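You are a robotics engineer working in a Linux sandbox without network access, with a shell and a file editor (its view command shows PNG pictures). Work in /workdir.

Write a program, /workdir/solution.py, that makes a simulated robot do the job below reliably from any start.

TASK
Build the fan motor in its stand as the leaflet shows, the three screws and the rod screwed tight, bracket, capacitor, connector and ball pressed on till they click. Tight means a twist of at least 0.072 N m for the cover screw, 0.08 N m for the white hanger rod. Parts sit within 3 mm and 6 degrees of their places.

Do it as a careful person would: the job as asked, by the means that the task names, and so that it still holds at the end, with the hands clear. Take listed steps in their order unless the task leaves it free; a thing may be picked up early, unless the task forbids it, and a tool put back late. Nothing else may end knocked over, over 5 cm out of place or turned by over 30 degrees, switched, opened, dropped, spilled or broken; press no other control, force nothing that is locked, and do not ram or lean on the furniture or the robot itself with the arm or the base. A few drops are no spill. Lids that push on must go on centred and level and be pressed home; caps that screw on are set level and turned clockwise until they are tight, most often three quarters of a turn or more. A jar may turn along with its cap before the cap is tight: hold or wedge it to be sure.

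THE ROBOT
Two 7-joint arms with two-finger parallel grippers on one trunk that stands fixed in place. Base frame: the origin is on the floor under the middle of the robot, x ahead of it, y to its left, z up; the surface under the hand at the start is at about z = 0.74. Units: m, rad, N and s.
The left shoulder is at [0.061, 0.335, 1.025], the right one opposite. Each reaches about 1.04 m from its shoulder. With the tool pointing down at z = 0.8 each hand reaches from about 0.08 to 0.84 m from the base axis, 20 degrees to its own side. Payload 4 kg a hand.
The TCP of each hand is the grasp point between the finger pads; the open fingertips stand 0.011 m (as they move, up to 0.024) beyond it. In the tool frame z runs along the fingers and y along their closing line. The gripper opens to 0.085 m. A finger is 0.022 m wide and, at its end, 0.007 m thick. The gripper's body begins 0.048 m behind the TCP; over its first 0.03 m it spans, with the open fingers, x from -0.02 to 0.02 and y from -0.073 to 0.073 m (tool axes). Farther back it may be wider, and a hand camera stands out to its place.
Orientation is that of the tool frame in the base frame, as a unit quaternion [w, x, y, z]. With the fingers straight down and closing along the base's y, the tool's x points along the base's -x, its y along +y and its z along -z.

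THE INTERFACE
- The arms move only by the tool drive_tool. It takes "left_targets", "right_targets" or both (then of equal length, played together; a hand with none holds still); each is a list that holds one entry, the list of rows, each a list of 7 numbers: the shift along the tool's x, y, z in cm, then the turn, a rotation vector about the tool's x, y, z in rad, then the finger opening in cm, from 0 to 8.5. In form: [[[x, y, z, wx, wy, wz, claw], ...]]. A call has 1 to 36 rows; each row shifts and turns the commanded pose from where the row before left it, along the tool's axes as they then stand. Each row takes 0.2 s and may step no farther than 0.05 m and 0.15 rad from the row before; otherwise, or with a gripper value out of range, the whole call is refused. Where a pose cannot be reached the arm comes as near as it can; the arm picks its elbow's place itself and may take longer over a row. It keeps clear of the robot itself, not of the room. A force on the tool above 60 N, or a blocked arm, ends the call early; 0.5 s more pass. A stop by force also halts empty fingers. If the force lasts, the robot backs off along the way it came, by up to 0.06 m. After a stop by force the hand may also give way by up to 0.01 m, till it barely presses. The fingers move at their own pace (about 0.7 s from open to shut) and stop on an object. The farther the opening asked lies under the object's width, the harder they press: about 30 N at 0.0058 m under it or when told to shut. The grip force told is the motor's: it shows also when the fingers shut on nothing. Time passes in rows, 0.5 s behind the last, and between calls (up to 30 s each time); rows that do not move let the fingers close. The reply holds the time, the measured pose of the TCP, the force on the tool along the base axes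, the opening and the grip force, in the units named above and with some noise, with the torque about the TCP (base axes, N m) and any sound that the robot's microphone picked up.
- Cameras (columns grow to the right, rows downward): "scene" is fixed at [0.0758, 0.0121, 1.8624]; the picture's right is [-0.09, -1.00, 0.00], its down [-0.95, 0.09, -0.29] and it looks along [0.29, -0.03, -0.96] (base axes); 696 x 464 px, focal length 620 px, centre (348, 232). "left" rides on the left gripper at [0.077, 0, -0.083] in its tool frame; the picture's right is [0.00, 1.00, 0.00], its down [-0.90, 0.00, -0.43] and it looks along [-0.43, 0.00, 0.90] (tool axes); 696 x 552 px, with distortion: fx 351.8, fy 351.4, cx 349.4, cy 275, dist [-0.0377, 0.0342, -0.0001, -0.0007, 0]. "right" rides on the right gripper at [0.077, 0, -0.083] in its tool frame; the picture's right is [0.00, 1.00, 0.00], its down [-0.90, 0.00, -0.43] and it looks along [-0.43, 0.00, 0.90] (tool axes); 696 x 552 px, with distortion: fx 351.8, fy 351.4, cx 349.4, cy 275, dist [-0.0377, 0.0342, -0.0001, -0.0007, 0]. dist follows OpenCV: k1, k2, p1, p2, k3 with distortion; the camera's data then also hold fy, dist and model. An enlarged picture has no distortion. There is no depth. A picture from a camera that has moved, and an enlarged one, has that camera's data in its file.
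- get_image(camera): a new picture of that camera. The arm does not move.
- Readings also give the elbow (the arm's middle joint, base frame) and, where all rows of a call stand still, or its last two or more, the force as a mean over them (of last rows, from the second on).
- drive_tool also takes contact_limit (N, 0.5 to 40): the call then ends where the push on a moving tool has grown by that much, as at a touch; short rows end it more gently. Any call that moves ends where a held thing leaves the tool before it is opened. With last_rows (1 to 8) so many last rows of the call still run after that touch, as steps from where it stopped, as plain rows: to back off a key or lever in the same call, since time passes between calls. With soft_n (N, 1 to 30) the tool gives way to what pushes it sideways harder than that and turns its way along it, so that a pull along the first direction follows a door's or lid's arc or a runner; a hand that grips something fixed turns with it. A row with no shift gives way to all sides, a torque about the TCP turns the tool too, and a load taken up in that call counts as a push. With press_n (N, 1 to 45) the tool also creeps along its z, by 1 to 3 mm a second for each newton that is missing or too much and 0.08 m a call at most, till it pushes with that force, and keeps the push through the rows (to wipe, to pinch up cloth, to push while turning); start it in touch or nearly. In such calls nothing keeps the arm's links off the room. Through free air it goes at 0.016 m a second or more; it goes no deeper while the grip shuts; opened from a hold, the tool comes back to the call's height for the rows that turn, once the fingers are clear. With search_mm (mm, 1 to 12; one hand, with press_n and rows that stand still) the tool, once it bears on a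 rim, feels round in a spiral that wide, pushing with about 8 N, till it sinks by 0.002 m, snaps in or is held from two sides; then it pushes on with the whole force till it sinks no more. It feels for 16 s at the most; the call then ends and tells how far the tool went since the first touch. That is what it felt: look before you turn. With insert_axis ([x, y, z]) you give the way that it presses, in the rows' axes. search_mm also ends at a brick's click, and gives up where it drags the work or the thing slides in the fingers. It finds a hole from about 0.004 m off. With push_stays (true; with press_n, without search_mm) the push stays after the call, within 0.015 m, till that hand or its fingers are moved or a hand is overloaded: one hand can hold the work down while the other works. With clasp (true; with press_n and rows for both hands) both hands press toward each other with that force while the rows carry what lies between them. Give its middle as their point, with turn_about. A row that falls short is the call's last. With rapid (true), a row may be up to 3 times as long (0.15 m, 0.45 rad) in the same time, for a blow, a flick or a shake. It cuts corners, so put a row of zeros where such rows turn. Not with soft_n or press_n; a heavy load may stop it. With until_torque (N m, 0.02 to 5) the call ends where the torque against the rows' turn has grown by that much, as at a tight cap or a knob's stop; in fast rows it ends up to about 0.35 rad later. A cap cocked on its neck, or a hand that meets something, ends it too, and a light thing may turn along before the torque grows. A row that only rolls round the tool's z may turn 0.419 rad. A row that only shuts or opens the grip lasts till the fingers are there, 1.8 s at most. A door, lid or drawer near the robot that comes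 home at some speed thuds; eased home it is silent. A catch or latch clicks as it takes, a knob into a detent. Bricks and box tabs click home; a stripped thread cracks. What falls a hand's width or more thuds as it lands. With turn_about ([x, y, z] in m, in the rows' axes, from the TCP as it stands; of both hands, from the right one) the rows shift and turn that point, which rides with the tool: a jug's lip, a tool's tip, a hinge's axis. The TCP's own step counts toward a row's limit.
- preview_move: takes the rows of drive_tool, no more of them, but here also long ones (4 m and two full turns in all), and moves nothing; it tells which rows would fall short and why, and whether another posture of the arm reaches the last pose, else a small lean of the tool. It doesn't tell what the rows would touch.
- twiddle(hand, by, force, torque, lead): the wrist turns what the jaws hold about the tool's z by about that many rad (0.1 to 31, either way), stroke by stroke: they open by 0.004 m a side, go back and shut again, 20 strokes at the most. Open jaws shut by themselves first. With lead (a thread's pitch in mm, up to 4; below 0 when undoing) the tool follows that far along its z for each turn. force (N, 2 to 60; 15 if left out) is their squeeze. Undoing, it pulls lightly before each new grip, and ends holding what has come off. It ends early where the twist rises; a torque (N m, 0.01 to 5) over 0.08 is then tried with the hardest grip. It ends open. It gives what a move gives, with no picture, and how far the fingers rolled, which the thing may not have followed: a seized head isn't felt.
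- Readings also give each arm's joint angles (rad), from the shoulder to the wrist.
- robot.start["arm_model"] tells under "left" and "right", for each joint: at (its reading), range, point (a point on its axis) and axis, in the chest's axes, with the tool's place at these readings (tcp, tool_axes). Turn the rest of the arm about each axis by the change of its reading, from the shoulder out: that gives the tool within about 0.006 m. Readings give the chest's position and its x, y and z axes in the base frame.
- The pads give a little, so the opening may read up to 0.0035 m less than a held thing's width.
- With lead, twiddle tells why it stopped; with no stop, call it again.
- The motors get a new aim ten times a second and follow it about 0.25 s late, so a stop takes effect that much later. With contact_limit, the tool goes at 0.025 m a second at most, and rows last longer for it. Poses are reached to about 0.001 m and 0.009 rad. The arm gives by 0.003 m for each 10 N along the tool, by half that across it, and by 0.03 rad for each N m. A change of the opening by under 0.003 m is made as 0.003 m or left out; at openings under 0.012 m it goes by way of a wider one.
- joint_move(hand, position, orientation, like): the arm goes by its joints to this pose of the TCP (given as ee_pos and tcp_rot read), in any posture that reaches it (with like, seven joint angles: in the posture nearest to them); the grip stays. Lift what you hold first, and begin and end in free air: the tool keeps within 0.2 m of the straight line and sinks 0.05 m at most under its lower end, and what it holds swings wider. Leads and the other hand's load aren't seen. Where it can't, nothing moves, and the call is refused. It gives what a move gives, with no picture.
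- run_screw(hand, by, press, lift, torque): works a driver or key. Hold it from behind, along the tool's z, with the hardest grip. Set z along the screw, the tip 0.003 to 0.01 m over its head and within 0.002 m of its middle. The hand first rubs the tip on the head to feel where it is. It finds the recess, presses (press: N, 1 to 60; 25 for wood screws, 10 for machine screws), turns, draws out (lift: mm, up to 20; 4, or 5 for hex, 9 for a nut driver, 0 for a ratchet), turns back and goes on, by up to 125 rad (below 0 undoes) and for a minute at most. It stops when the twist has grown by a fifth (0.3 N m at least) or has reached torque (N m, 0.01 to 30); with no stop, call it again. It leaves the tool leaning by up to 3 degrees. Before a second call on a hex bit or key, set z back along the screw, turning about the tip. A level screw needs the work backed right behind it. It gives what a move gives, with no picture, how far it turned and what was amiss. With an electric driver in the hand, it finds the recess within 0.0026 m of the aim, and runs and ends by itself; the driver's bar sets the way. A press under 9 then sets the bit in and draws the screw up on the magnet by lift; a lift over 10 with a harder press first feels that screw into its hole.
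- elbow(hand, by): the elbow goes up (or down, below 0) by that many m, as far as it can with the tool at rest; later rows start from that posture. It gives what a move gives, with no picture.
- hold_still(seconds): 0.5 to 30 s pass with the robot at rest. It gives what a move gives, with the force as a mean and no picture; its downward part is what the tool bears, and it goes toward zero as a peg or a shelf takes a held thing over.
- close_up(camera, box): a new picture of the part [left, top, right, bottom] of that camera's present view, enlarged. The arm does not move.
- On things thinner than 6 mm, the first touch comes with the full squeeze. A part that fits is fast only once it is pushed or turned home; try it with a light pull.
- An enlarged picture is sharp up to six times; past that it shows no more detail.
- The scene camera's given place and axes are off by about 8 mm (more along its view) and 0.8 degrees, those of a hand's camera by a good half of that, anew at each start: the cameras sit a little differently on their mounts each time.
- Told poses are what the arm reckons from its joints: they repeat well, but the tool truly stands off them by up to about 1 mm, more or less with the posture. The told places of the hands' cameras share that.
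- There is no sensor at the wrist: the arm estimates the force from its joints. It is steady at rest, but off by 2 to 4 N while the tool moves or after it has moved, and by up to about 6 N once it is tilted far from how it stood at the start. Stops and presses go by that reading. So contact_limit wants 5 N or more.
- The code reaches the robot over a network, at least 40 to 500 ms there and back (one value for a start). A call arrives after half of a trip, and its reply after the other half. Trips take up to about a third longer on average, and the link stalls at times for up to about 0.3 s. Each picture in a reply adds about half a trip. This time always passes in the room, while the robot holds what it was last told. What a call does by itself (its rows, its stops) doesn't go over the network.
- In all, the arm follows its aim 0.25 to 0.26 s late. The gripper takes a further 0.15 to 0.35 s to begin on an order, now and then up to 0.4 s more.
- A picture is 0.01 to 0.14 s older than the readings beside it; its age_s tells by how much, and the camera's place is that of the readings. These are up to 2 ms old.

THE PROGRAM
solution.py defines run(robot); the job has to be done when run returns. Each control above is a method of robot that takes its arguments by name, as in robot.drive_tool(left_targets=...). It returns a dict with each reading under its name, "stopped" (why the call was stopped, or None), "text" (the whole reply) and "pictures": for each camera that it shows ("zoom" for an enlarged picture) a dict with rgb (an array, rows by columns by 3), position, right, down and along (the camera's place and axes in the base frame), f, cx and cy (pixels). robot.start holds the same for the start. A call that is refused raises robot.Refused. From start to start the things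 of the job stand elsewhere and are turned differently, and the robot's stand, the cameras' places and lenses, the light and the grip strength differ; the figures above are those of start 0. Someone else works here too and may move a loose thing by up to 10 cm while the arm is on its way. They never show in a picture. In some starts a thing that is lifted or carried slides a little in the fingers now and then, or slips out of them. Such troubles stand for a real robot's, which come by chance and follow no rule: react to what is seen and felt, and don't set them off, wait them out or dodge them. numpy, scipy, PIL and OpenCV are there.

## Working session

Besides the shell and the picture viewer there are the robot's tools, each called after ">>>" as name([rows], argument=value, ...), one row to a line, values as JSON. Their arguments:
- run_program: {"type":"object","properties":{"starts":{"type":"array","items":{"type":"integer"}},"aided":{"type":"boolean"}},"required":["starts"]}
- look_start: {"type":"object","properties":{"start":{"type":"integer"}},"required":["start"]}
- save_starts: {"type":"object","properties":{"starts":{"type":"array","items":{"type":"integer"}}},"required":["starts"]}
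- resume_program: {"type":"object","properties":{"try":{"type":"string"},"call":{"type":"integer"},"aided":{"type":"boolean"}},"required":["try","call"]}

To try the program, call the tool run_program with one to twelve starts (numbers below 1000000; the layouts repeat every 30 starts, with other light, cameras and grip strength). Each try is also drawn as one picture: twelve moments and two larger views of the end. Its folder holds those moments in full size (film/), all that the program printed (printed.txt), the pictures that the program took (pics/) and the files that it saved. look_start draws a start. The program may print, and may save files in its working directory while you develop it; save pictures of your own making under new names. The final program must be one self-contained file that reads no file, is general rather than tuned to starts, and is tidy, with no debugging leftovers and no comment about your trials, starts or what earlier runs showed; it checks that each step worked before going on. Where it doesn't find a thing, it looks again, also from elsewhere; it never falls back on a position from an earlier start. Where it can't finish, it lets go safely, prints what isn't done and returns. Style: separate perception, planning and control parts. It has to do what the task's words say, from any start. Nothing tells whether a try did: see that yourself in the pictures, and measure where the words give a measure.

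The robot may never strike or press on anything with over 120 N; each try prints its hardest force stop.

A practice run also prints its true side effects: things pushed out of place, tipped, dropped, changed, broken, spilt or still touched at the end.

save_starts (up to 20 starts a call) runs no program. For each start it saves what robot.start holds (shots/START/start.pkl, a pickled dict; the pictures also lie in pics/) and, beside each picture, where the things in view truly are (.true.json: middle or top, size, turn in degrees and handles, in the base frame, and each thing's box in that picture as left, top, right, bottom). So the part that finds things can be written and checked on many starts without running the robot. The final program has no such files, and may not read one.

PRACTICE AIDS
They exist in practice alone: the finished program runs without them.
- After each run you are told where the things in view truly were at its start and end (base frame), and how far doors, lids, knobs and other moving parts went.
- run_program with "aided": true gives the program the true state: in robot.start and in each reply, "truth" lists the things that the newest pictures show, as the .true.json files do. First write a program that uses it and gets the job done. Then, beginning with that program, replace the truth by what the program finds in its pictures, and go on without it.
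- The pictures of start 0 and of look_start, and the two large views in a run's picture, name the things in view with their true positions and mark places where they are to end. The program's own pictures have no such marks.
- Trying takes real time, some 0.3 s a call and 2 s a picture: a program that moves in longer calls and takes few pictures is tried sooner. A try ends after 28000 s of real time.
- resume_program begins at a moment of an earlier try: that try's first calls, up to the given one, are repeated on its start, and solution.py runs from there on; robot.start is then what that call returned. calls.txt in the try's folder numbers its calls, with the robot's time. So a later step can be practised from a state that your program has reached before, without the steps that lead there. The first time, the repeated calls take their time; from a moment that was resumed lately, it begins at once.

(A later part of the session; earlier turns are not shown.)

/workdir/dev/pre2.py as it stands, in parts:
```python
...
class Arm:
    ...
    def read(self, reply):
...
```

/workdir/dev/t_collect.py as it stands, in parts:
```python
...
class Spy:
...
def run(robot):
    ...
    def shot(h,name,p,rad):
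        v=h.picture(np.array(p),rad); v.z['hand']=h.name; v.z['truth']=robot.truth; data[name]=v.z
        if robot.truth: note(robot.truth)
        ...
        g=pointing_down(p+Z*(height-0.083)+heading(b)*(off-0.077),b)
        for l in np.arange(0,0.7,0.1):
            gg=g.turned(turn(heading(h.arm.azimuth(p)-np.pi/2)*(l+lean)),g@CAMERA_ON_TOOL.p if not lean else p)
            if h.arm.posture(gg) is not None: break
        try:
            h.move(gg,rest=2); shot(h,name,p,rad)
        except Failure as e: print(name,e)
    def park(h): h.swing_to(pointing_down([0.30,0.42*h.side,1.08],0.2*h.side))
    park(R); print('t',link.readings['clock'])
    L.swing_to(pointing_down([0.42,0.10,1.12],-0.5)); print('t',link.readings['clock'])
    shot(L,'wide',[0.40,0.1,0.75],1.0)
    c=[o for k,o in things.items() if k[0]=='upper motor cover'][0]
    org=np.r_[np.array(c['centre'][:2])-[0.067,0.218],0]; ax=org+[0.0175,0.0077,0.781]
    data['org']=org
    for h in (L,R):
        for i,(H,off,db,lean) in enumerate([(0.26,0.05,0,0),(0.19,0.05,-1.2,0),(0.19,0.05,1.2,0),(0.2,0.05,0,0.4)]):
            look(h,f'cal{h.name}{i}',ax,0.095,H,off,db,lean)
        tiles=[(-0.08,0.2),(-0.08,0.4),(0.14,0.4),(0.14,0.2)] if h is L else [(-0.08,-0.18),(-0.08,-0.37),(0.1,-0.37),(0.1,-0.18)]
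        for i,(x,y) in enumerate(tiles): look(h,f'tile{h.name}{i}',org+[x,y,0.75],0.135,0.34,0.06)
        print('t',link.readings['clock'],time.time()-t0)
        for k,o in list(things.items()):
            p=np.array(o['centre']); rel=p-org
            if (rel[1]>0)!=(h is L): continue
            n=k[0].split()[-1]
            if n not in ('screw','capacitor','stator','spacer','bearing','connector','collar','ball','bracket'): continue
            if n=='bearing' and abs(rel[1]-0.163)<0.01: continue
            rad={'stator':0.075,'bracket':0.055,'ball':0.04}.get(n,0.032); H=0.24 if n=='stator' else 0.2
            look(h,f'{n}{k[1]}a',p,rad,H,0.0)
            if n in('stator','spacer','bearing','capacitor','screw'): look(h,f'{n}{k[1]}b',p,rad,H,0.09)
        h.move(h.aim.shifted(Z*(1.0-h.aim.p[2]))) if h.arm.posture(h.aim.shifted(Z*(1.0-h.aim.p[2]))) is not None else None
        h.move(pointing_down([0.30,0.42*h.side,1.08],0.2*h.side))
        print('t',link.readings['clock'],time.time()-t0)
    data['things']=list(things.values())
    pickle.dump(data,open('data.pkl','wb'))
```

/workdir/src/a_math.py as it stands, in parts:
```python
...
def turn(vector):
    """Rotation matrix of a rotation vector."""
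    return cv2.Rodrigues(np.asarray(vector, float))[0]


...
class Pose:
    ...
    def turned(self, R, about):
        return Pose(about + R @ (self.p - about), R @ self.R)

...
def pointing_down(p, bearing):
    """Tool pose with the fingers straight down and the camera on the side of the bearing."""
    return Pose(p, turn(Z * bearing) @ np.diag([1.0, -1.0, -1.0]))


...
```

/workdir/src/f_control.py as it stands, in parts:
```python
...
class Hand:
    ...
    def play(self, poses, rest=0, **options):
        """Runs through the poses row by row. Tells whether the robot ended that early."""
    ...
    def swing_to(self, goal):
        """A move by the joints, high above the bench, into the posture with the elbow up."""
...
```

View /tmp/m1.png

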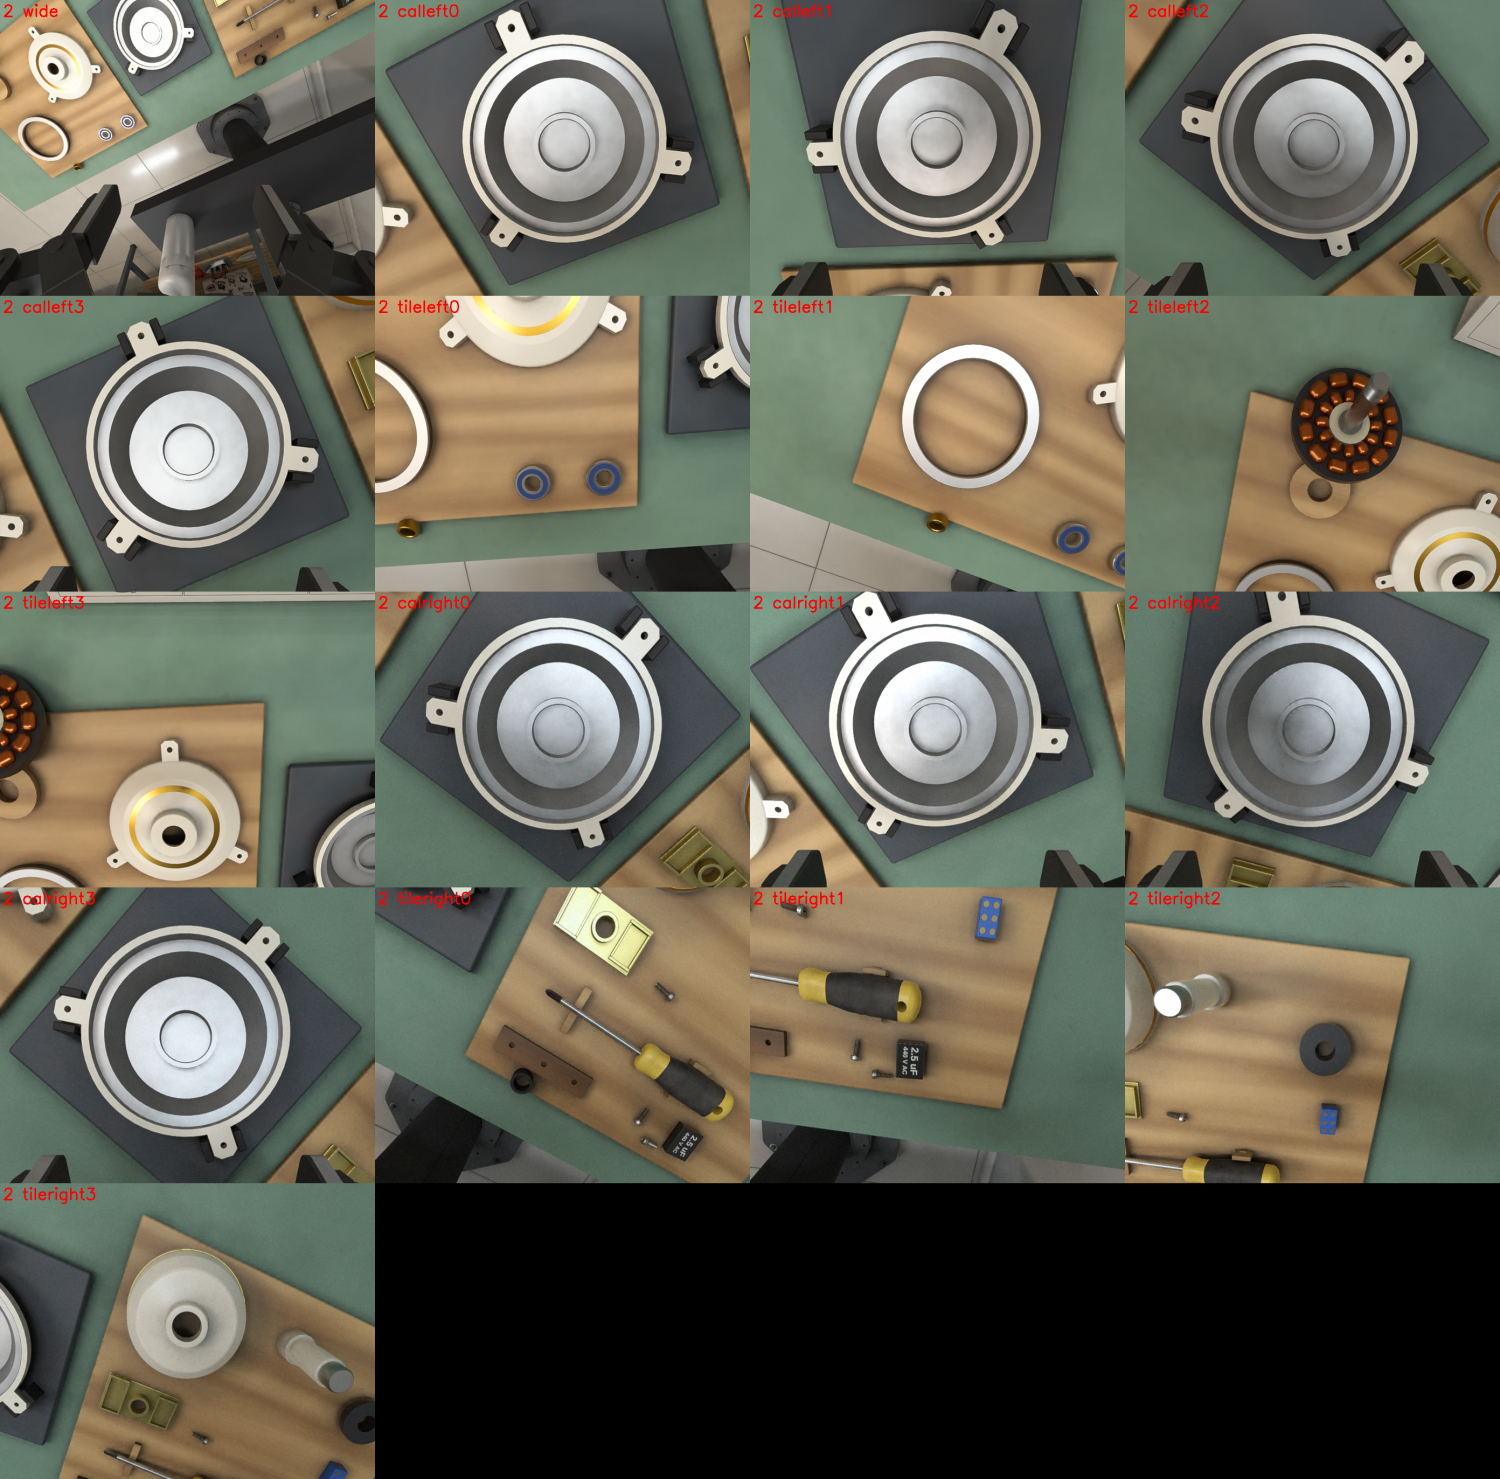

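View /tmp/m2.png

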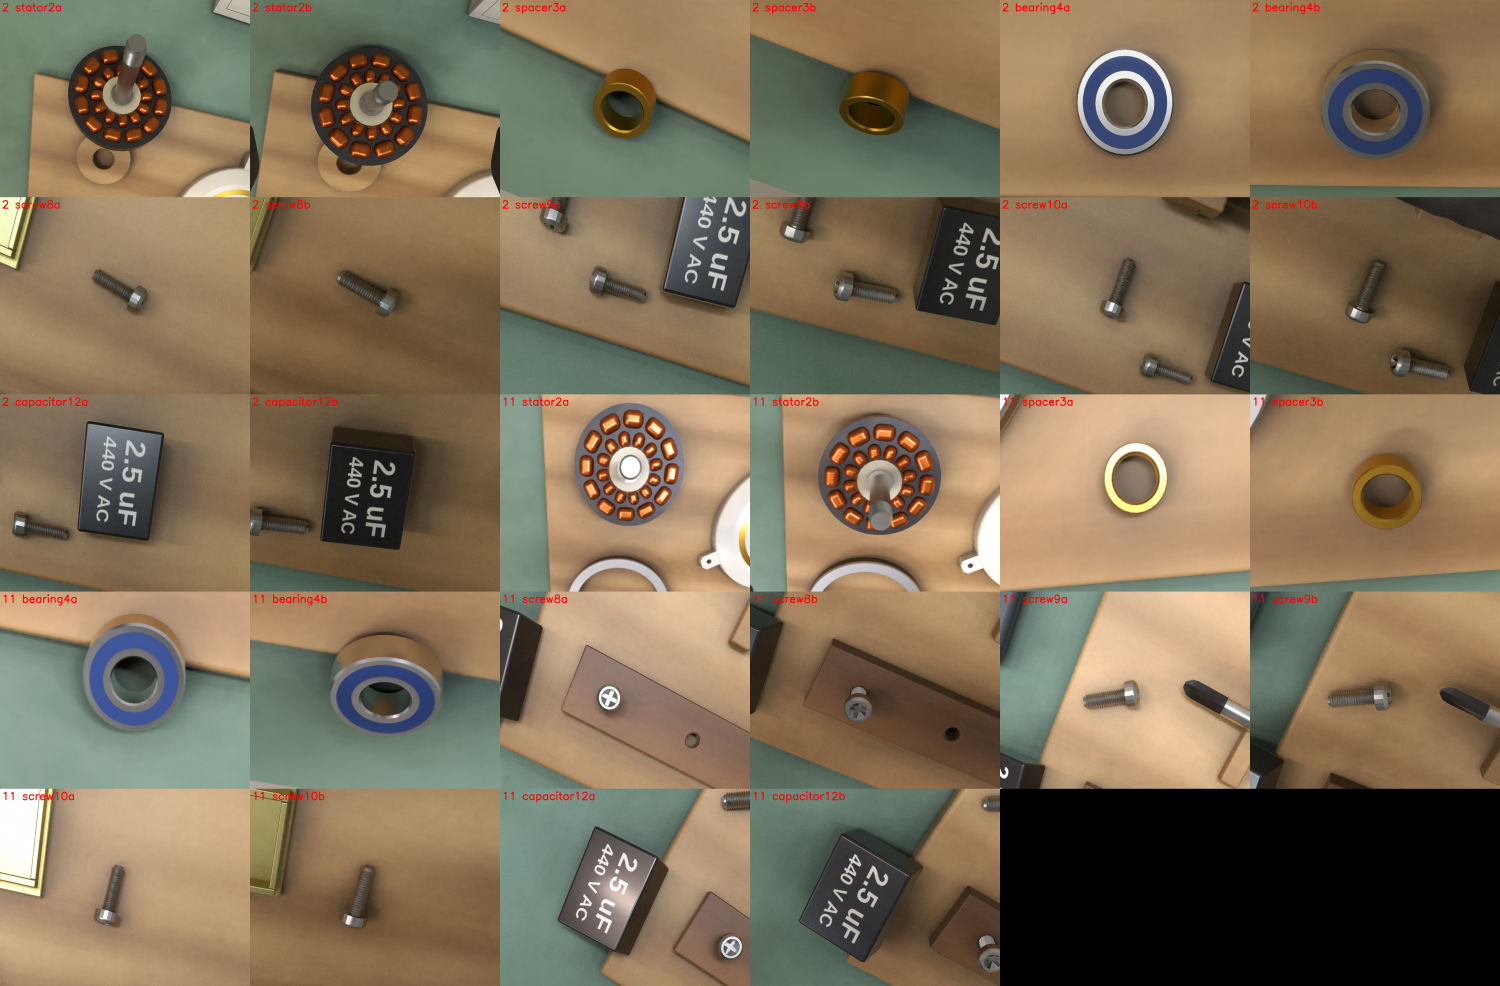

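```bash
cd /workdir; python3 - <<'EOF'
s=open('dev/t_collect.py').read()
s=s.replace("L.swing_to(pointing_down([0.42,0.10,1.12],-0.5)); print('t',link.readings['clock'])","L.swing_to(pointing_down([0.44,0.10,1.12],0).turned(turn(-Y*0.3),np.array([0.44,0.1,1.12]))); L.play([],rest=2)")
s=s.replace("shot(L,'wide',[0.40,0.1,0.75],1.0)","shot(L,'wide',[0.50,0.08,0.75],0.22)")
s=s.replace("'connector','collar','ball','bracket'): continue","'connector','collar','ball','bracket','ring','cover','rod'): continue\n            if 'lower' in k[0]: continue")
s=s.replace("rad={'stator':0.075,","rad={'ring':0.08,'cover':0.095,'rod':0.05,'stator':0.075,").replace("H=0.24 if n=='stator' else 0.2","H=0.25 if n in('stator','rod','cover') else 0.2")
s=s.replace("if n in('stator','spacer','bearing','capacitor','screw'): look","look")
s=s.replace("print('t',link.readings['clock'],time.time()-t0)","pass").replace("; print('t',link.readings['clock'])","")
open('dev/t_collect.py','w').write(s)
EOF
cat src/a_math.py src/f_control.py dev/t_collect.py > solution.py
```

```text
(no output)
```

>>> run_program(starts=[3,6,7,8,10,14,17,19,22,23,26,28], aided=true)

```text
start 3: the program ran to its end; ended at 200 s after 107 calls; force stops 0; side effects: none; picture: runs/021_start3/film.png
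truly, at the start (base frame, m): ball bearing middle [0.438, 0.163, 0.753], turned -90.0 degrees; rotor ring middle [0.503, 0.383, 0.755], turned -90.0 degrees; wound stator middle [0.732, 0.406, 0.792], turned -111.0 degrees; brass spacer middle [0.413, 0.401, 0.753], turned 99.0 degrees; ball bearing middle [0.438, 0.233, 0.753], turned -90.0 degrees; upper motor cover middle [0.617, 0.218, 0.766], turned -90.0 degrees; black collar middle [0.438, -0.283, 0.757], turned -90.0 degrees; white bell cover middle [0.663, -0.178, 0.783], turned -90.0 degrees; cover screw middle [0.438, -0.148, 0.758], turned -90.0 degrees; cover screw middle [0.455, -0.382, 0.752], turned -157.0 degrees; cover screw middle [0.438, -0.218, 0.758], turned -90.0 degrees; clip bracket middle [0.557, -0.184, 0.755], turned 93.0 degrees; black box capacitor middle [0.49, -0.12, 0.756], turned 88.0 degrees; blue connector middle [0.55, -0.367, 0.757], turned 93.0 degrees; white hanger rod middle [0.678, -0.283, 0.807], turned -90.0 degrees; black hanger ball middle [0.578, -0.315, 0.759], turned -176.0 degrees
truly, at the end (base frame, m): ball bearing middle [0.438, 0.163, 0.753], turned -90.0 degrees; rotor ring middle [0.503, 0.383, 0.755], turned -90.0 degrees; wound stator middle [0.732, 0.406, 0.792], turned -111.0 degrees; brass spacer middle [0.413, 0.401, 0.753], turned 99.0 degrees; ball bearing middle [0.438, 0.233, 0.753], turned -90.0 degrees; upper motor cover middle [0.617, 0.218, 0.766], turned -90.0 degrees; black collar middle [0.438, -0.283, 0.757], turned -90.0 degrees; white bell cover middle [0.663, -0.178, 0.783], turned -90.0 degrees; cover screw middle [0.438, -0.148, 0.758], turned -90.0 degrees; cover screw middle [0.455, -0.382, 0.752], turned -157.0 degrees; cover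 screw middle [0.438, -0.218, 0.758], turned -90.0 degrees; clip bracket middle [0.557, -0.184, 0.755], turned 93.0 degrees; black box capacitor middle [0.49, -0.12, 0.756], turned 88.0 degrees; blue connector middle [0.55, -0.367, 0.757], turned 93.0 degrees; white hanger rod middle [0.678, -0.283, 0.807], turned -90.0 degrees; black hanger ball middle [0.578, -0.315, 0.759], turned -176.0 degrees

start 6: the program ran to its end; ended at 187 s after 106 calls; force stops 0; side effects: none; picture: runs/021_start6/film.png
truly, at the start (base frame, m): ball bearing middle [0.338, 0.113, 0.753], turned -90.0 degrees; rotor ring middle [0.403, 0.333, 0.755], turned -90.0 degrees; wound stator middle [0.553, 0.333, 0.802], turned -90.0 degrees; ball bearing middle [0.338, 0.183, 0.753], turned -90.0 degrees; upper motor cover middle [0.517, 0.168, 0.766], turned -90.0 degrees; black collar middle [0.333, -0.415, 0.757], turned 94.0 degrees; white bell cover middle [0.563, -0.228, 0.783], turned -90.0 degrees; cover screw middle [0.338, -0.198, 0.758], turned -90.0 degrees; cover screw middle [0.371, -0.436, 0.752], turned -144.0 degrees; cover screw middle [0.342, -0.359, 0.752], turned -147.0 degrees; clip bracket middle [0.463, -0.218, 0.755], turned -90.0 degrees; black box capacitor middle [0.328, -0.307, 0.756], turned 4.0 degrees; blue connector middle [0.499, -0.398, 0.757], turned 32.0 degrees; white hanger rod middle [0.578, -0.333, 0.807], turned -90.0 degrees; black hanger ball middle [0.562, -0.419, 0.759], turned -110.0 degrees; lower motor cover middle [0.477, -0.043, 0.766], turned -90.0 degrees
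truly, at the end (base frame, m): ball bearing middle [0.338, 0.113, 0.753], turned -90.0 degrees; rotor ring middle [0.403, 0.333, 0.755], turned -90.0 degrees; wound stator middle [0.553, 0.333, 0.802], turned -90.0 degrees; brass spacer middle [0.289, 0.379, 0.745], turned 70.0 degrees; ball bearing middle [0.338, 0.183, 0.753], turned -90.0 degrees; upper motor cover middle [0.517, 0.168, 0.766], turned -90.0 degrees; black collar middle [0.333, -0.415, 0.757], turned 94.0 degrees; white bell cover middle [0.563, -0.228, 0.783], turned -90.0 degrees; cover screw middle [0.338, -0.198, 0.758], turned -90.0 degrees; cover screw middle [0.371, -0.436, 0.752], turned -144.0 degrees; cover screw middle [0.342, -0.359, 0.752], turned -147.0 degrees; clip bracket middle [0.463, -0.218, 0.755], turned -90.0 degrees; black box capacitor middle [0.328, -0.307, 0.756], turned 4.0 degrees; blue connector middle [0.499, -0.398, 0.757], turned 32.0 degrees; white hanger rod middle [0.578, -0.333, 0.807], turned -90.0 degrees; black hanger ball middle [0.562, -0.419, 0.759], turned -110.0 degrees
spacer16a the left hand cannot reach [0.273 0.376 0.833]
collar5a the right hand cannot reach [ 0.317 -0.41   0.845]
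screw9a the right hand cannot reach [ 0.325 -0.357  0.84 ]
capacitor11a the right hand cannot reach [ 0.311 -0.308  0.844]

start 7: the program ran to its end; ended at 160 s after 107 calls; force stops 0; side effects: none; picture: runs/021_start7/film.png
truly, at the start (base frame, m): ball bearing middle [0.338, 0.313, 0.753], turned -90.0 degrees; rotor ring middle [0.403, 0.533, 0.755], turned -90.0 degrees; wound stator middle [0.637, 0.552, 0.796], turned 162.0 degrees; brass spacer middle [0.338, 0.448, 0.753], turned -90.0 degrees; ball bearing middle [0.296, 0.532, 0.751], turned 124.0 degrees; upper motor cover middle [0.517, 0.368, 0.766], turned -90.0 degrees; black collar middle [0.345, -0.166, 0.757], turned -69.0 degrees; white bell cover middle [0.563, -0.028, 0.783], turned -90.0 degrees; cover screw middle [0.338, 0.002, 0.758], turned -90.0 degrees; cover screw middle [0.475, -0.094, 0.752], turned -177.0 degrees; clip bracket middle [0.463, -0.018, 0.755], turned -90.0 degrees; black box capacitor middle [0.349, -0.224, 0.756], turned -6.0 degrees; blue connector middle [0.532, -0.256, 0.757], turned 29.0 degrees; white hanger rod middle [0.578, -0.133, 0.807], turned -90.0 degrees; black hanger ball middle [0.474, -0.258, 0.759], turned -93.0 degrees; lower motor cover middle [0.477, 0.157, 0.766], turned -90.0 degrees
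truly, at the end (base frame, m): ball bearing middle [0.338, 0.313, 0.753], turned -90.0 degrees; rotor ring middle [0.403, 0.533, 0.755], turned -90.0 degrees; wound stator middle [0.637, 0.552, 0.796], turned 162.0 degrees; brass spacer middle [0.338, 0.448, 0.753], turned -90.0 degrees; ball bearing middle [0.296, 0.532, 0.751], turned 124.0 degrees; upper motor cover middle [0.517, 0.368, 0.766], turned -90.0 degrees; black collar middle [0.345, -0.166, 0.757], turned -69.0 degrees; white bell cover middle [0.563, -0.028, 0.783], turned -90.0 degrees; cover screw middle [0.338, 0.002, 0.758], turned -90.0 degrees; cover screw middle [0.475, -0.094, 0.752], turned -177.0 degrees; cover screw middle [0.337, -0.112, 0.752], turned -125.0 degrees; clip bracket middle [0.463, -0.018, 0.755], turned -90.0 degrees; black box capacitor middle [0.349, -0.224, 0.756], turned -6.0 degrees; blue connector middle [0.532, -0.256, 0.757], turned 29.0 degrees; white hanger rod middle [0.578, -0.133, 0.807], turned -90.0 degrees; black hanger ball middle [0.474, -0.258, 0.759], turned -93.0 degrees
spacer3a the left hand cannot reach [0.323 0.441 0.841]

start 8: the program ran to its end; ended at 164 s after 104 calls; force stops 0; side effects: none; picture: runs/021_start8/film.png
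truly, at the start (base frame, m): ball bearing middle [0.288, 0.213, 0.753], turned -90.0 degrees; rotor ring middle [0.353, 0.433, 0.755], turned -90.0 degrees; wound stator middle [0.582, 0.463, 0.792], turned -88.0 degrees; brass spacer middle [0.288, 0.348, 0.753], turned -90.0 degrees; ball bearing middle [0.246, 0.469, 0.751], turned 159.0 degrees; upper motor cover middle [0.467, 0.268, 0.766], turned -90.0 degrees; black collar middle [0.297, -0.298, 0.757], turned -35.0 degrees; white bell cover middle [0.513, -0.128, 0.783], turned -90.0 degrees; cover screw middle [0.272, -0.258, 0.752], turned 138.0 degrees; cover screw middle [0.262, -0.198, 0.752], turned 125.0 degrees; clip bracket middle [0.413, -0.118, 0.755], turned -90.0 degrees; black box capacitor middle [0.413, -0.198, 0.761], turned -90.0 degrees; blue connector middle [0.464, -0.229, 0.757], turned 89.0 degrees; white hanger rod middle [0.528, -0.233, 0.807], turned -90.0 degrees; black hanger ball middle [0.358, -0.348, 0.759], turned -108.0 degrees; lower motor cover middle [0.427, 0.057, 0.766], turned -90.0 degrees
truly, at the end (base frame, m): ball bearing middle [0.288, 0.213, 0.753], turned -90.0 degrees; rotor ring middle [0.353, 0.433, 0.755], turned -90.0 degrees; wound stator middle [0.582, 0.463, 0.792], turned -88.0 degrees; brass spacer middle [0.288, 0.348, 0.753], turned -90.0 degrees; ball bearing middle [0.246, 0.469, 0.751], turned 159.0 degrees; upper motor cover middle [0.467, 0.268, 0.766], turned -90.0 degrees; black collar middle [0.297, -0.298, 0.757], turned -35.0 degrees; white bell cover middle [0.513, -0.128, 0.783], turned -90.0 degrees; cover screw middle [0.288, -0.098, 0.758], turned -90.0 degrees; cover screw middle [0.272, -0.258, 0.752], turned 138.0 degrees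; cover screw middle [0.262, -0.198, 0.752], turned 125.0 degrees; clip bracket middle [0.413, -0.118, 0.755], turned -90.0 degrees; black box capacitor middle [0.413, -0.198, 0.761], turned -90.0 degrees; blue connector middle [0.464, -0.229, 0.757], turned 89.0 degrees; white hanger rod middle [0.528, -0.233, 0.807], turned -90.0 degrees; black hanger ball middle [0.358, -0.348, 0.759], turned -108.0 degrees
spacer3a the left hand cannot reach [0.271 0.347 0.841]
bearing4a the left hand cannot reach [0.233 0.459 0.839]
collar6a the right hand cannot reach [ 0.28  -0.3    0.845]
screw8a the right hand cannot reach [ 0.256 -0.263  0.84 ]
screw9a the right hand cannot reach [ 0.248 -0.207  0.84 ]
ball14a the right hand cannot reach [ 0.341 -0.347  0.847]

start 10: the program ran to its end; ended at 196 s after 107 calls; force stops 0; side effects: none; picture: runs/021_start10/film.png
truly, at the start (base frame, m): ball bearing middle [0.438, 0.263, 0.753], turned -90.0 degrees; rotor ring middle [0.503, 0.483, 0.755], turned -90.0 degrees; wound stator middle [0.709, 0.516, 0.8], turned -68.0 degrees; brass spacer middle [0.438, 0.398, 0.753], turned -90.0 degrees; ball bearing middle [0.438, 0.333, 0.753], turned -90.0 degrees; upper motor cover middle [0.617, 0.318, 0.766], turned -90.0 degrees; black collar middle [0.56, -0.046, 0.757], turned -159.0 degrees; white bell cover middle [0.663, -0.078, 0.783], turned -90.0 degrees; cover screw middle [0.438, -0.048, 0.758], turned -90.0 degrees; cover screw middle [0.438, -0.178, 0.752], turned 69.0 degrees; cover screw middle [0.426, -0.018, 0.752], turned -2.0 degrees; clip bracket middle [0.413, -0.241, 0.755], turned 13.0 degrees; black box capacitor middle [0.562, -0.135, 0.756], turned 99.0 degrees; blue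 connector middle [0.571, -0.254, 0.757], turned -141.0 degrees; white hanger rod middle [0.678, -0.183, 0.807], turned -90.0 degrees; black hanger ball middle [0.648, -0.278, 0.759], turned -72.0 degrees
truly, at the end (base frame, m): ball bearing middle [0.438, 0.263, 0.753], turned -90.0 degrees; rotor ring middle [0.503, 0.483, 0.755], turned -90.0 degrees; wound stator middle [0.709, 0.516, 0.8], turned -68.0 degrees; brass spacer middle [0.438, 0.398, 0.753], turned -90.0 degrees; ball bearing middle [0.438, 0.333, 0.753], turned -90.0 degrees; upper motor cover middle [0.617, 0.318, 0.766], turned -90.0 degrees; black collar middle [0.56, -0.046, 0.757], turned -159.0 degrees; white bell cover middle [0.663, -0.078, 0.783], turned -90.0 degrees; cover screw middle [0.438, -0.048, 0.758], turned -90.0 degrees; cover screw middle [0.438, -0.178, 0.752], turned 69.0 degrees; cover screw middle [0.426, -0.018, 0.752], turned -2.0 degrees; clip bracket middle [0.413, -0.241, 0.755], turned 13.0 degrees; black box capacitor middle [0.562, -0.135, 0.756], turned 99.0 degrees; blue connector middle [0.571, -0.254, 0.757], turned -141.0 degrees; white hanger rod middle [0.678, -0.183, 0.807], turned -90.0 degrees; black hanger ball middle [0.648, -0.278, 0.759], turned -72.0 degrees

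start 14: the program ran to its end; ended at 155 s after 107 calls; force stops 0; side effects: none; picture: runs/021_start14/film.png
truly, at the start (base frame, m): ball bearing middle [0.388, 0.213, 0.753], turned -90.0 degrees; rotor ring middle [0.453, 0.433, 0.755], turned -90.0 degrees; wound stator middle [0.684, 0.458, 0.792], turned -57.0 degrees; brass spacer middle [0.364, 0.408, 0.753], turned 119.0 degrees; ball bearing middle [0.498, 0.53, 0.75], turned -103.0 degrees; upper motor cover middle [0.567, 0.268, 0.766], turned -90.0 degrees; black collar middle [0.369, -0.069, 0.757], turned 93.0 degrees; white bell cover middle [0.667, -0.331, 0.783], turned 71.0 degrees; cover screw middle [0.544, -0.134, 0.751], turned -15.0 degrees; cover screw middle [0.481, -0.209, 0.751], turned -167.0 degrees; cover screw middle [0.489, -0.112, 0.751], turned 164.0 degrees; clip bracket middle [0.394, -0.282, 0.755], turned 86.0 degrees; black box capacitor middle [0.546, -0.095, 0.756], turned 142.0 degrees; blue connector middle [0.575, -0.223, 0.757], turned 104.0 degrees; white hanger rod middle [0.628, -0.233, 0.807], turned -90.0 degrees; black hanger ball middle [0.53, -0.33, 0.759], turned 25.0 degrees
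truly, at the end (base frame, m): ball bearing middle [0.388, 0.213, 0.753], turned -90.0 degrees; rotor ring middle [0.453, 0.433, 0.755], turned -90.0 degrees; wound stator middle [0.684, 0.458, 0.792], turned -57.0 degrees; brass spacer middle [0.364, 0.408, 0.753], turned 119.0 degrees; ball bearing middle [0.498, 0.53, 0.75], turned -103.0 degrees; upper motor cover middle [0.567, 0.268, 0.766], turned -90.0 degrees; black collar middle [0.369, -0.069, 0.757], turned 93.0 degrees; white bell cover middle [0.667, -0.331, 0.783], turned 71.0 degrees; cover screw middle [0.544, -0.134, 0.751], turned -15.0 degrees; cover screw middle [0.481, -0.209, 0.751], turned -167.0 degrees; cover screw middle [0.489, -0.112, 0.751], turned 164.0 degrees; clip bracket middle [0.394, -0.282, 0.755], turned 86.0 degrees; black box capacitor middle [0.546, -0.095, 0.756], turned 142.0 degrees; blue connector middle [0.575, -0.223, 0.757], turned 104.0 degrees; white hanger rod middle [0.628, -0.233, 0.807], turned -90.0 degrees; black hanger ball middle [0.53, -0.33, 0.759], turned 25.0 degrees

start 17: the program ran to its end; ended at 202 s after 107 calls; force stops 0; side effects: none; picture: runs/021_start17/film.png
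truly, at the start (base frame, m): ball bearing middle [0.488, 0.263, 0.753], turned -90.0 degrees; rotor ring middle [0.553, 0.483, 0.755], turned -90.0 degrees; wound stator middle [0.703, 0.483, 0.802], turned -90.0 degrees; brass spacer middle [0.686, 0.582, 0.745], turned 133.0 degrees; ball bearing middle [0.488, 0.333, 0.753], turned -90.0 degrees; upper motor cover middle [0.667, 0.318, 0.766], turned -90.0 degrees; black collar middle [0.486, -0.23, 0.757], turned -147.0 degrees; white bell cover middle [0.713, -0.078, 0.783], turned -90.0 degrees; cover screw middle [0.469, -0.151, 0.752], turned -169.0 degrees; cover screw middle [0.524, -0.029, 0.751], turned 79.0 degrees; cover screw middle [0.485, -0.016, 0.751], turned 48.0 degrees; clip bracket middle [0.613, -0.068, 0.755], turned -90.0 degrees; black box capacitor middle [0.613, -0.148, 0.761], turned -90.0 degrees; blue connector middle [0.739, -0.297, 0.757], turned -7.0 degrees; white hanger rod middle [0.728, -0.183, 0.807], turned -90.0 degrees; black hanger ball middle [0.7, -0.238, 0.759], turned 103.0 degrees
truly, at the end (base frame, m): ball bearing middle [0.488, 0.263, 0.753], turned -90.0 degrees; rotor ring middle [0.553, 0.483, 0.755], turned -90.0 degrees; wound stator middle [0.703, 0.483, 0.802], turned -90.0 degrees; brass spacer middle [0.686, 0.582, 0.745], turned 133.0 degrees; ball bearing middle [0.488, 0.333, 0.753], turned -90.0 degrees; upper motor cover middle [0.667, 0.318, 0.766], turned -90.0 degrees; black collar middle [0.486, -0.23, 0.757], turned -147.0 degrees; white bell cover middle [0.713, -0.078, 0.783], turned -90.0 degrees; cover screw middle [0.469, -0.151, 0.752], turned -169.0 degrees; cover screw middle [0.524, -0.029, 0.751], turned 79.0 degrees; cover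 screw middle [0.485, -0.016, 0.751], turned 48.0 degrees; clip bracket middle [0.613, -0.068, 0.755], turned -90.0 degrees; black box capacitor middle [0.613, -0.148, 0.761], turned -90.0 degrees; blue connector middle [0.739, -0.297, 0.757], turned -7.0 degrees; white hanger rod middle [0.728, -0.183, 0.807], turned -90.0 degrees; black hanger ball middle [0.7, -0.238, 0.759], turned 103.0 degrees

start 19: the program ran to its end; ended at 157 s after 107 calls; force stops 0; side effects: none; picture: runs/021_start19/film.png
truly, at the start (base frame, m): ball bearing middle [0.438, 0.263, 0.753], turned -90.0 degrees; rotor ring middle [0.503, 0.483, 0.755], turned -90.0 degrees; wound stator middle [0.738, 0.481, 0.796], turned 95.0 degrees; brass spacer middle [0.396, 0.467, 0.75], turned 126.0 degrees; ball bearing middle [0.438, 0.333, 0.753], turned -90.0 degrees; upper motor cover middle [0.617, 0.318, 0.766], turned -90.0 degrees; black collar middle [0.476, -0.287, 0.757], turned -3.0 degrees; white bell cover middle [0.663, -0.078, 0.783], turned -90.0 degrees; cover screw middle [0.456, -0.244, 0.751], turned -133.0 degrees; cover screw middle [0.431, -0.241, 0.751], turned -121.0 degrees; cover screw middle [0.479, -0.022, 0.751], turned 151.0 degrees; clip bracket middle [0.563, -0.068, 0.755], turned -90.0 degrees; black box capacitor middle [0.563, -0.148, 0.761], turned -90.0 degrees; blue connector middle [0.617, -0.163, 0.757], turned 50.0 degrees; white hanger rod middle [0.678, -0.183, 0.807], turned -90.0 degrees; black hanger ball middle [0.588, -0.243, 0.759], turned 100.0 degrees
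truly, at the end (base frame, m): ball bearing middle [0.438, 0.263, 0.753], turned -90.0 degrees; rotor ring middle [0.503, 0.483, 0.755], turned -90.0 degrees; wound stator middle [0.738, 0.481, 0.796], turned 95.0 degrees; brass spacer middle [0.396, 0.467, 0.75], turned 126.0 degrees; ball bearing middle [0.438, 0.333, 0.753], turned -90.0 degrees; upper motor cover middle [0.617, 0.318, 0.766], turned -90.0 degrees; black collar middle [0.476, -0.287, 0.757], turned -3.0 degrees; white bell cover middle [0.663, -0.078, 0.783], turned -90.0 degrees; cover screw middle [0.456, -0.244, 0.751], turned -133.0 degrees; cover screw middle [0.431, -0.241, 0.751], turned -121.0 degrees; cover screw middle [0.479, -0.022, 0.751], turned 151.0 degrees; clip bracket middle [0.563, -0.068, 0.755], turned -90.0 degrees; black box capacitor middle [0.563, -0.148, 0.761], turned -90.0 degrees; blue connector middle [0.617, -0.163, 0.757], turned 50.0 degrees; white hanger rod middle [0.678, -0.183, 0.807], turned -90.0 degrees; black hanger ball middle [0.588, -0.243, 0.759], turned 100.0 degrees

start 22: the program ran to its end; ended at 176 s after 108 calls; force stops 0; side effects: none; picture: runs/021_start22/film.png
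truly, at the start (base frame, m): ball bearing middle [0.438, 0.163, 0.753], turned -90.0 degrees; rotor ring middle [0.503, 0.383, 0.755], turned -90.0 degrees; wound stator middle [0.653, 0.383, 0.802], turned -90.0 degrees; brass spacer middle [0.58, 0.482, 0.745], turned -93.0 degrees; ball bearing middle [0.409, 0.397, 0.753], turned 180.0 degrees; upper motor cover middle [0.617, 0.218, 0.766], turned -90.0 degrees; black collar middle [0.423, -0.333, 0.757], turned 56.0 degrees; white bell cover middle [0.663, -0.178, 0.783], turned -90.0 degrees; cover screw middle [0.424, -0.286, 0.752], turned -68.0 degrees; cover screw middle [0.448, -0.286, 0.752], turned -79.0 degrees; cover screw middle [0.579, -0.259, 0.752], turned 48.0 degrees; clip bracket middle [0.563, -0.168, 0.755], turned -90.0 degrees; black box capacitor middle [0.443, -0.252, 0.756], turned 71.0 degrees; blue connector middle [0.645, -0.388, 0.757], turned 30.0 degrees; white hanger rod middle [0.678, -0.283, 0.807], turned -90.0 degrees; black hanger ball middle [0.58, -0.402, 0.759], turned 83.0 degrees
truly, at the end (base frame, m): ball bearing middle [0.438, 0.163, 0.753], turned -90.0 degrees; rotor ring middle [0.503, 0.383, 0.755], turned -90.0 degrees; wound stator middle [0.653, 0.383, 0.802], turned -90.0 degrees; brass spacer middle [0.58, 0.482, 0.745], turned -93.0 degrees; ball bearing middle [0.409, 0.397, 0.753], turned 180.0 degrees; upper motor cover middle [0.617, 0.218, 0.766], turned -90.0 degrees; black collar middle [0.423, -0.333, 0.757], turned 56.0 degrees; white bell cover middle [0.663, -0.178, 0.783], turned -90.0 degrees; cover screw middle [0.424, -0.286, 0.752], turned -68.0 degrees; cover screw middle [0.448, -0.286, 0.752], turned -79.0 degrees; clip bracket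 middle [0.563, -0.168, 0.755], turned -90.0 degrees; black box capacitor middle [0.443, -0.252, 0.756], turned 71.0 degrees; blue connector middle [0.645, -0.388, 0.757], turned 30.0 degrees; white hanger rod middle [0.678, -0.283, 0.807], turned -90.0 degrees; black hanger ball middle [0.58, -0.402, 0.759], turned 83.0 degrees; yellow screwdriver middle [0.496, -0.252, 0.768], turned 90.0 degrees

start 23: the program ran to its end; ended at 177 s after 106 calls; force stops 0; side effects: none; picture: runs/021_start23/film.png
truly, at the start (base frame, m): ball bearing middle [0.338, 0.113, 0.753], turned -90.0 degrees; rotor ring middle [0.403, 0.333, 0.755], turned -90.0 degrees; wound stator middle [0.634, 0.332, 0.792], turned -10.0 degrees; brass spacer middle [0.438, 0.424, 0.75], turned 64.0 degrees; ball bearing middle [0.338, 0.183, 0.753], turned -90.0 degrees; upper motor cover middle [0.517, 0.168, 0.766], turned -90.0 degrees; black collar middle [0.346, -0.367, 0.757], turned -30.0 degrees; white bell cover middle [0.563, -0.228, 0.783], turned -90.0 degrees; cover screw middle [0.388, -0.18, 0.751], turned 157.0 degrees; cover screw middle [0.355, -0.167, 0.751], turned 120.0 degrees; clip bracket middle [0.463, -0.218, 0.755], turned -90.0 degrees; black box capacitor middle [0.463, -0.298, 0.761], turned -90.0 degrees; blue connector middle [0.596, -0.384, 0.757], turned -21.0 degrees; white hanger rod middle [0.578, -0.333, 0.807], turned -90.0 degrees; black hanger ball middle [0.514, -0.439, 0.759], turned -17.0 degrees; lower motor cover middle [0.477, -0.043, 0.766], turned -90.0 degrees
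truly, at the end (base frame, m): ball bearing middle [0.338, 0.113, 0.753], turned -90.0 degrees; rotor ring middle [0.403, 0.333, 0.755], turned -90.0 degrees; wound stator middle [0.634, 0.332, 0.792], turned -10.0 degrees; brass spacer middle [0.438, 0.424, 0.75], turned 64.0 degrees; ball bearing middle [0.338, 0.183, 0.753], turned -90.0 degrees; upper motor cover middle [0.517, 0.168, 0.766], turned -90.0 degrees; black collar middle [0.384, -0.372, 0.757], turned -30.0 degrees; white bell cover middle [0.599, -0.231, 0.783], turned -89.0 degrees; cover screw middle [0.424, -0.184, 0.751], turned 101.0 degrees; cover screw middle [0.39, -0.172, 0.751], turned 169.0 degrees; cover screw middle [0.375, -0.273, 0.758], turned -89.0 degrees; clip bracket middle [0.499, -0.222, 0.755], turned -89.0 degrees; black box capacitor middle [0.5, -0.302, 0.761], turned -89.0 degrees; blue connector middle [0.634, -0.386, 0.757], turned -21.0 degrees; white hanger rod middle [0.616, -0.335, 0.807], turned -89.0 degrees; black hanger ball middle [0.553, -0.442, 0.759], turned -16.0 degrees
collar6a the right hand cannot reach [ 0.329 -0.365  0.845]
screw18a the right hand cannot reach [ 0.322 -0.272  0.846]

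start 26: the program ran to its end; ended at 159 s after 99 calls; force stops 0; side effects: none; picture: runs/021_start26/film.png
truly, at the start (base frame, m): ball bearing middle [0.288, 0.313, 0.753], turned -90.0 degrees; rotor ring middle [0.353, 0.533, 0.755], turned -90.0 degrees; wound stator middle [0.586, 0.534, 0.792], turned 11.0 degrees; brass spacer middle [0.288, 0.448, 0.753], turned -90.0 degrees; ball bearing middle [0.288, 0.383, 0.753], turned -90.0 degrees; upper motor cover middle [0.467, 0.368, 0.766], turned -90.0 degrees; black collar middle [0.272, -0.121, 0.757], turned -141.0 degrees; white bell cover middle [0.513, -0.028, 0.783], turned -90.0 degrees; cover screw middle [0.267, -0.198, 0.752], turned 34.0 degrees; cover screw middle [0.308, -0.174, 0.752], turned 70.0 degrees; cover screw middle [0.288, -0.068, 0.758], turned -90.0 degrees; clip bracket middle [0.413, -0.018, 0.755], turned -90.0 degrees; black box capacitor middle [0.322, -0.236, 0.756], turned 112.0 degrees; blue connector middle [0.409, -0.137, 0.757], turned -61.0 degrees; white hanger rod middle [0.528, -0.133, 0.807], turned -90.0 degrees; black hanger ball middle [0.51, -0.24, 0.759], turned 100.0 degrees
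truly, at the end (base frame, m): ball bearing middle [0.288, 0.313, 0.753], turned -90.0 degrees; rotor ring middle [0.353, 0.533, 0.755], turned -90.0 degrees; wound stator middle [0.586, 0.534, 0.792], turned 11.0 degrees; brass spacer middle [0.288, 0.448, 0.753], turned -90.0 degrees; ball bearing middle [0.288, 0.383, 0.753], turned -90.0 degrees; upper motor cover middle [0.467, 0.368, 0.766], turned -90.0 degrees; black collar middle [0.272, -0.121, 0.757], turned -141.0 degrees; white bell cover middle [0.513, -0.028, 0.783], turned -90.0 degrees; cover screw middle [0.267, -0.198, 0.752], turned 34.0 degrees; cover screw middle [0.308, -0.174, 0.752], turned 70.0 degrees; cover screw middle [0.288, -0.068, 0.758], turned -90.0 degrees; clip bracket middle [0.413, -0.018, 0.755], turned -90.0 degrees; black box capacitor middle [0.322, -0.236, 0.756], turned 112.0 degrees; blue connector middle [0.409, -0.137, 0.757], turned -61.0 degrees; white hanger rod middle [0.528, -0.133, 0.807], turned -90.0 degrees; black hanger ball middle [0.51, -0.24, 0.759], turned 100.0 degrees
calleft3 the left hand cannot reach [0.316 0.207 0.821]
spacer3a the left hand cannot reach [0.273 0.44  0.841]
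bearing4a the left hand cannot reach [0.272 0.379 0.841]
collar6a the right hand cannot reach [ 0.26  -0.133  0.845]
screw8a the right hand cannot reach [ 0.253 -0.207  0.84 ]
screw9a the right hand cannot reach [ 0.294 -0.183  0.84 ]
capacitor12a the right hand cannot reach [ 0.306 -0.242  0.844]

start 28: the program ran to its end; ended at 171 s after 108 calls; force stops 0; side effects: none; picture: runs/021_start28/film.png
truly, at the start (base frame, m): ball bearing middle [0.288, 0.263, 0.753], turned -90.0 degrees; rotor ring middle [0.353, 0.483, 0.755], turned -90.0 degrees; wound stator middle [0.503, 0.483, 0.802], turned -90.0 degrees; brass spacer middle [0.403, 0.574, 0.75], turned 155.0 degrees; ball bearing middle [0.288, 0.333, 0.753], turned -90.0 degrees; upper motor cover middle [0.467, 0.318, 0.766], turned -90.0 degrees; black collar middle [0.293, -0.213, 0.757], turned 55.0 degrees; white bell cover middle [0.513, -0.078, 0.783], turned -90.0 degrees; cover screw middle [0.331, -0.027, 0.752], turned 163.0 degrees; cover screw middle [0.311, -0.162, 0.752], turned 5.0 degrees; cover screw middle [0.288, -0.118, 0.758], turned -90.0 degrees; clip bracket middle [0.413, -0.068, 0.755], turned -90.0 degrees; black box capacitor middle [0.413, -0.148, 0.761], turned -90.0 degrees; blue connector middle [0.417, -0.312, 0.757], turned 56.0 degrees; white hanger rod middle [0.528, -0.183, 0.807], turned -90.0 degrees; black hanger ball middle [0.46, -0.23, 0.759], turned 141.0 degrees
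truly, at the end (base frame, m): ball bearing middle [0.288, 0.263, 0.753], turned -90.0 degrees; rotor ring middle [0.353, 0.483, 0.755], turned -90.0 degrees; wound stator middle [0.503, 0.483, 0.802], turned -90.0 degrees; brass spacer middle [0.403, 0.574, 0.75], turned 155.0 degrees; ball bearing middle [0.288, 0.333, 0.753], turned -90.0 degrees; upper motor cover middle [0.467, 0.318, 0.766], turned -90.0 degrees; black collar middle [0.293, -0.213, 0.757], turned 55.0 degrees; white bell cover middle [0.513, -0.078, 0.783], turned -90.0 degrees; cover screw middle [0.331, -0.027, 0.752], turned 163.0 degrees; cover screw middle [0.311, -0.162, 0.752], turned 5.0 degrees; cover screw middle [0.288, -0.118, 0.758], turned -90.0 degrees; clip bracket middle [0.413, -0.068, 0.755], turned -90.0 degrees; black box capacitor middle [0.413, -0.148, 0.761], turned -90.0 degrees; blue connector middle [0.417, -0.312, 0.757], turned 56.0 degrees; white hanger rod middle [0.528, -0.183, 0.807], turned -90.0 degrees; black hanger ball middle [0.46, -0.23, 0.759], turned 141.0 degrees
calleft3 the left hand cannot reach [0.322 0.167 0.821]
bearing4a the left hand cannot reach [0.271 0.333 0.841]
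collar6a the right hand cannot reach [ 0.278 -0.22   0.845]
screw9a the right hand cannot reach [ 0.297 -0.171  0.84 ]
```

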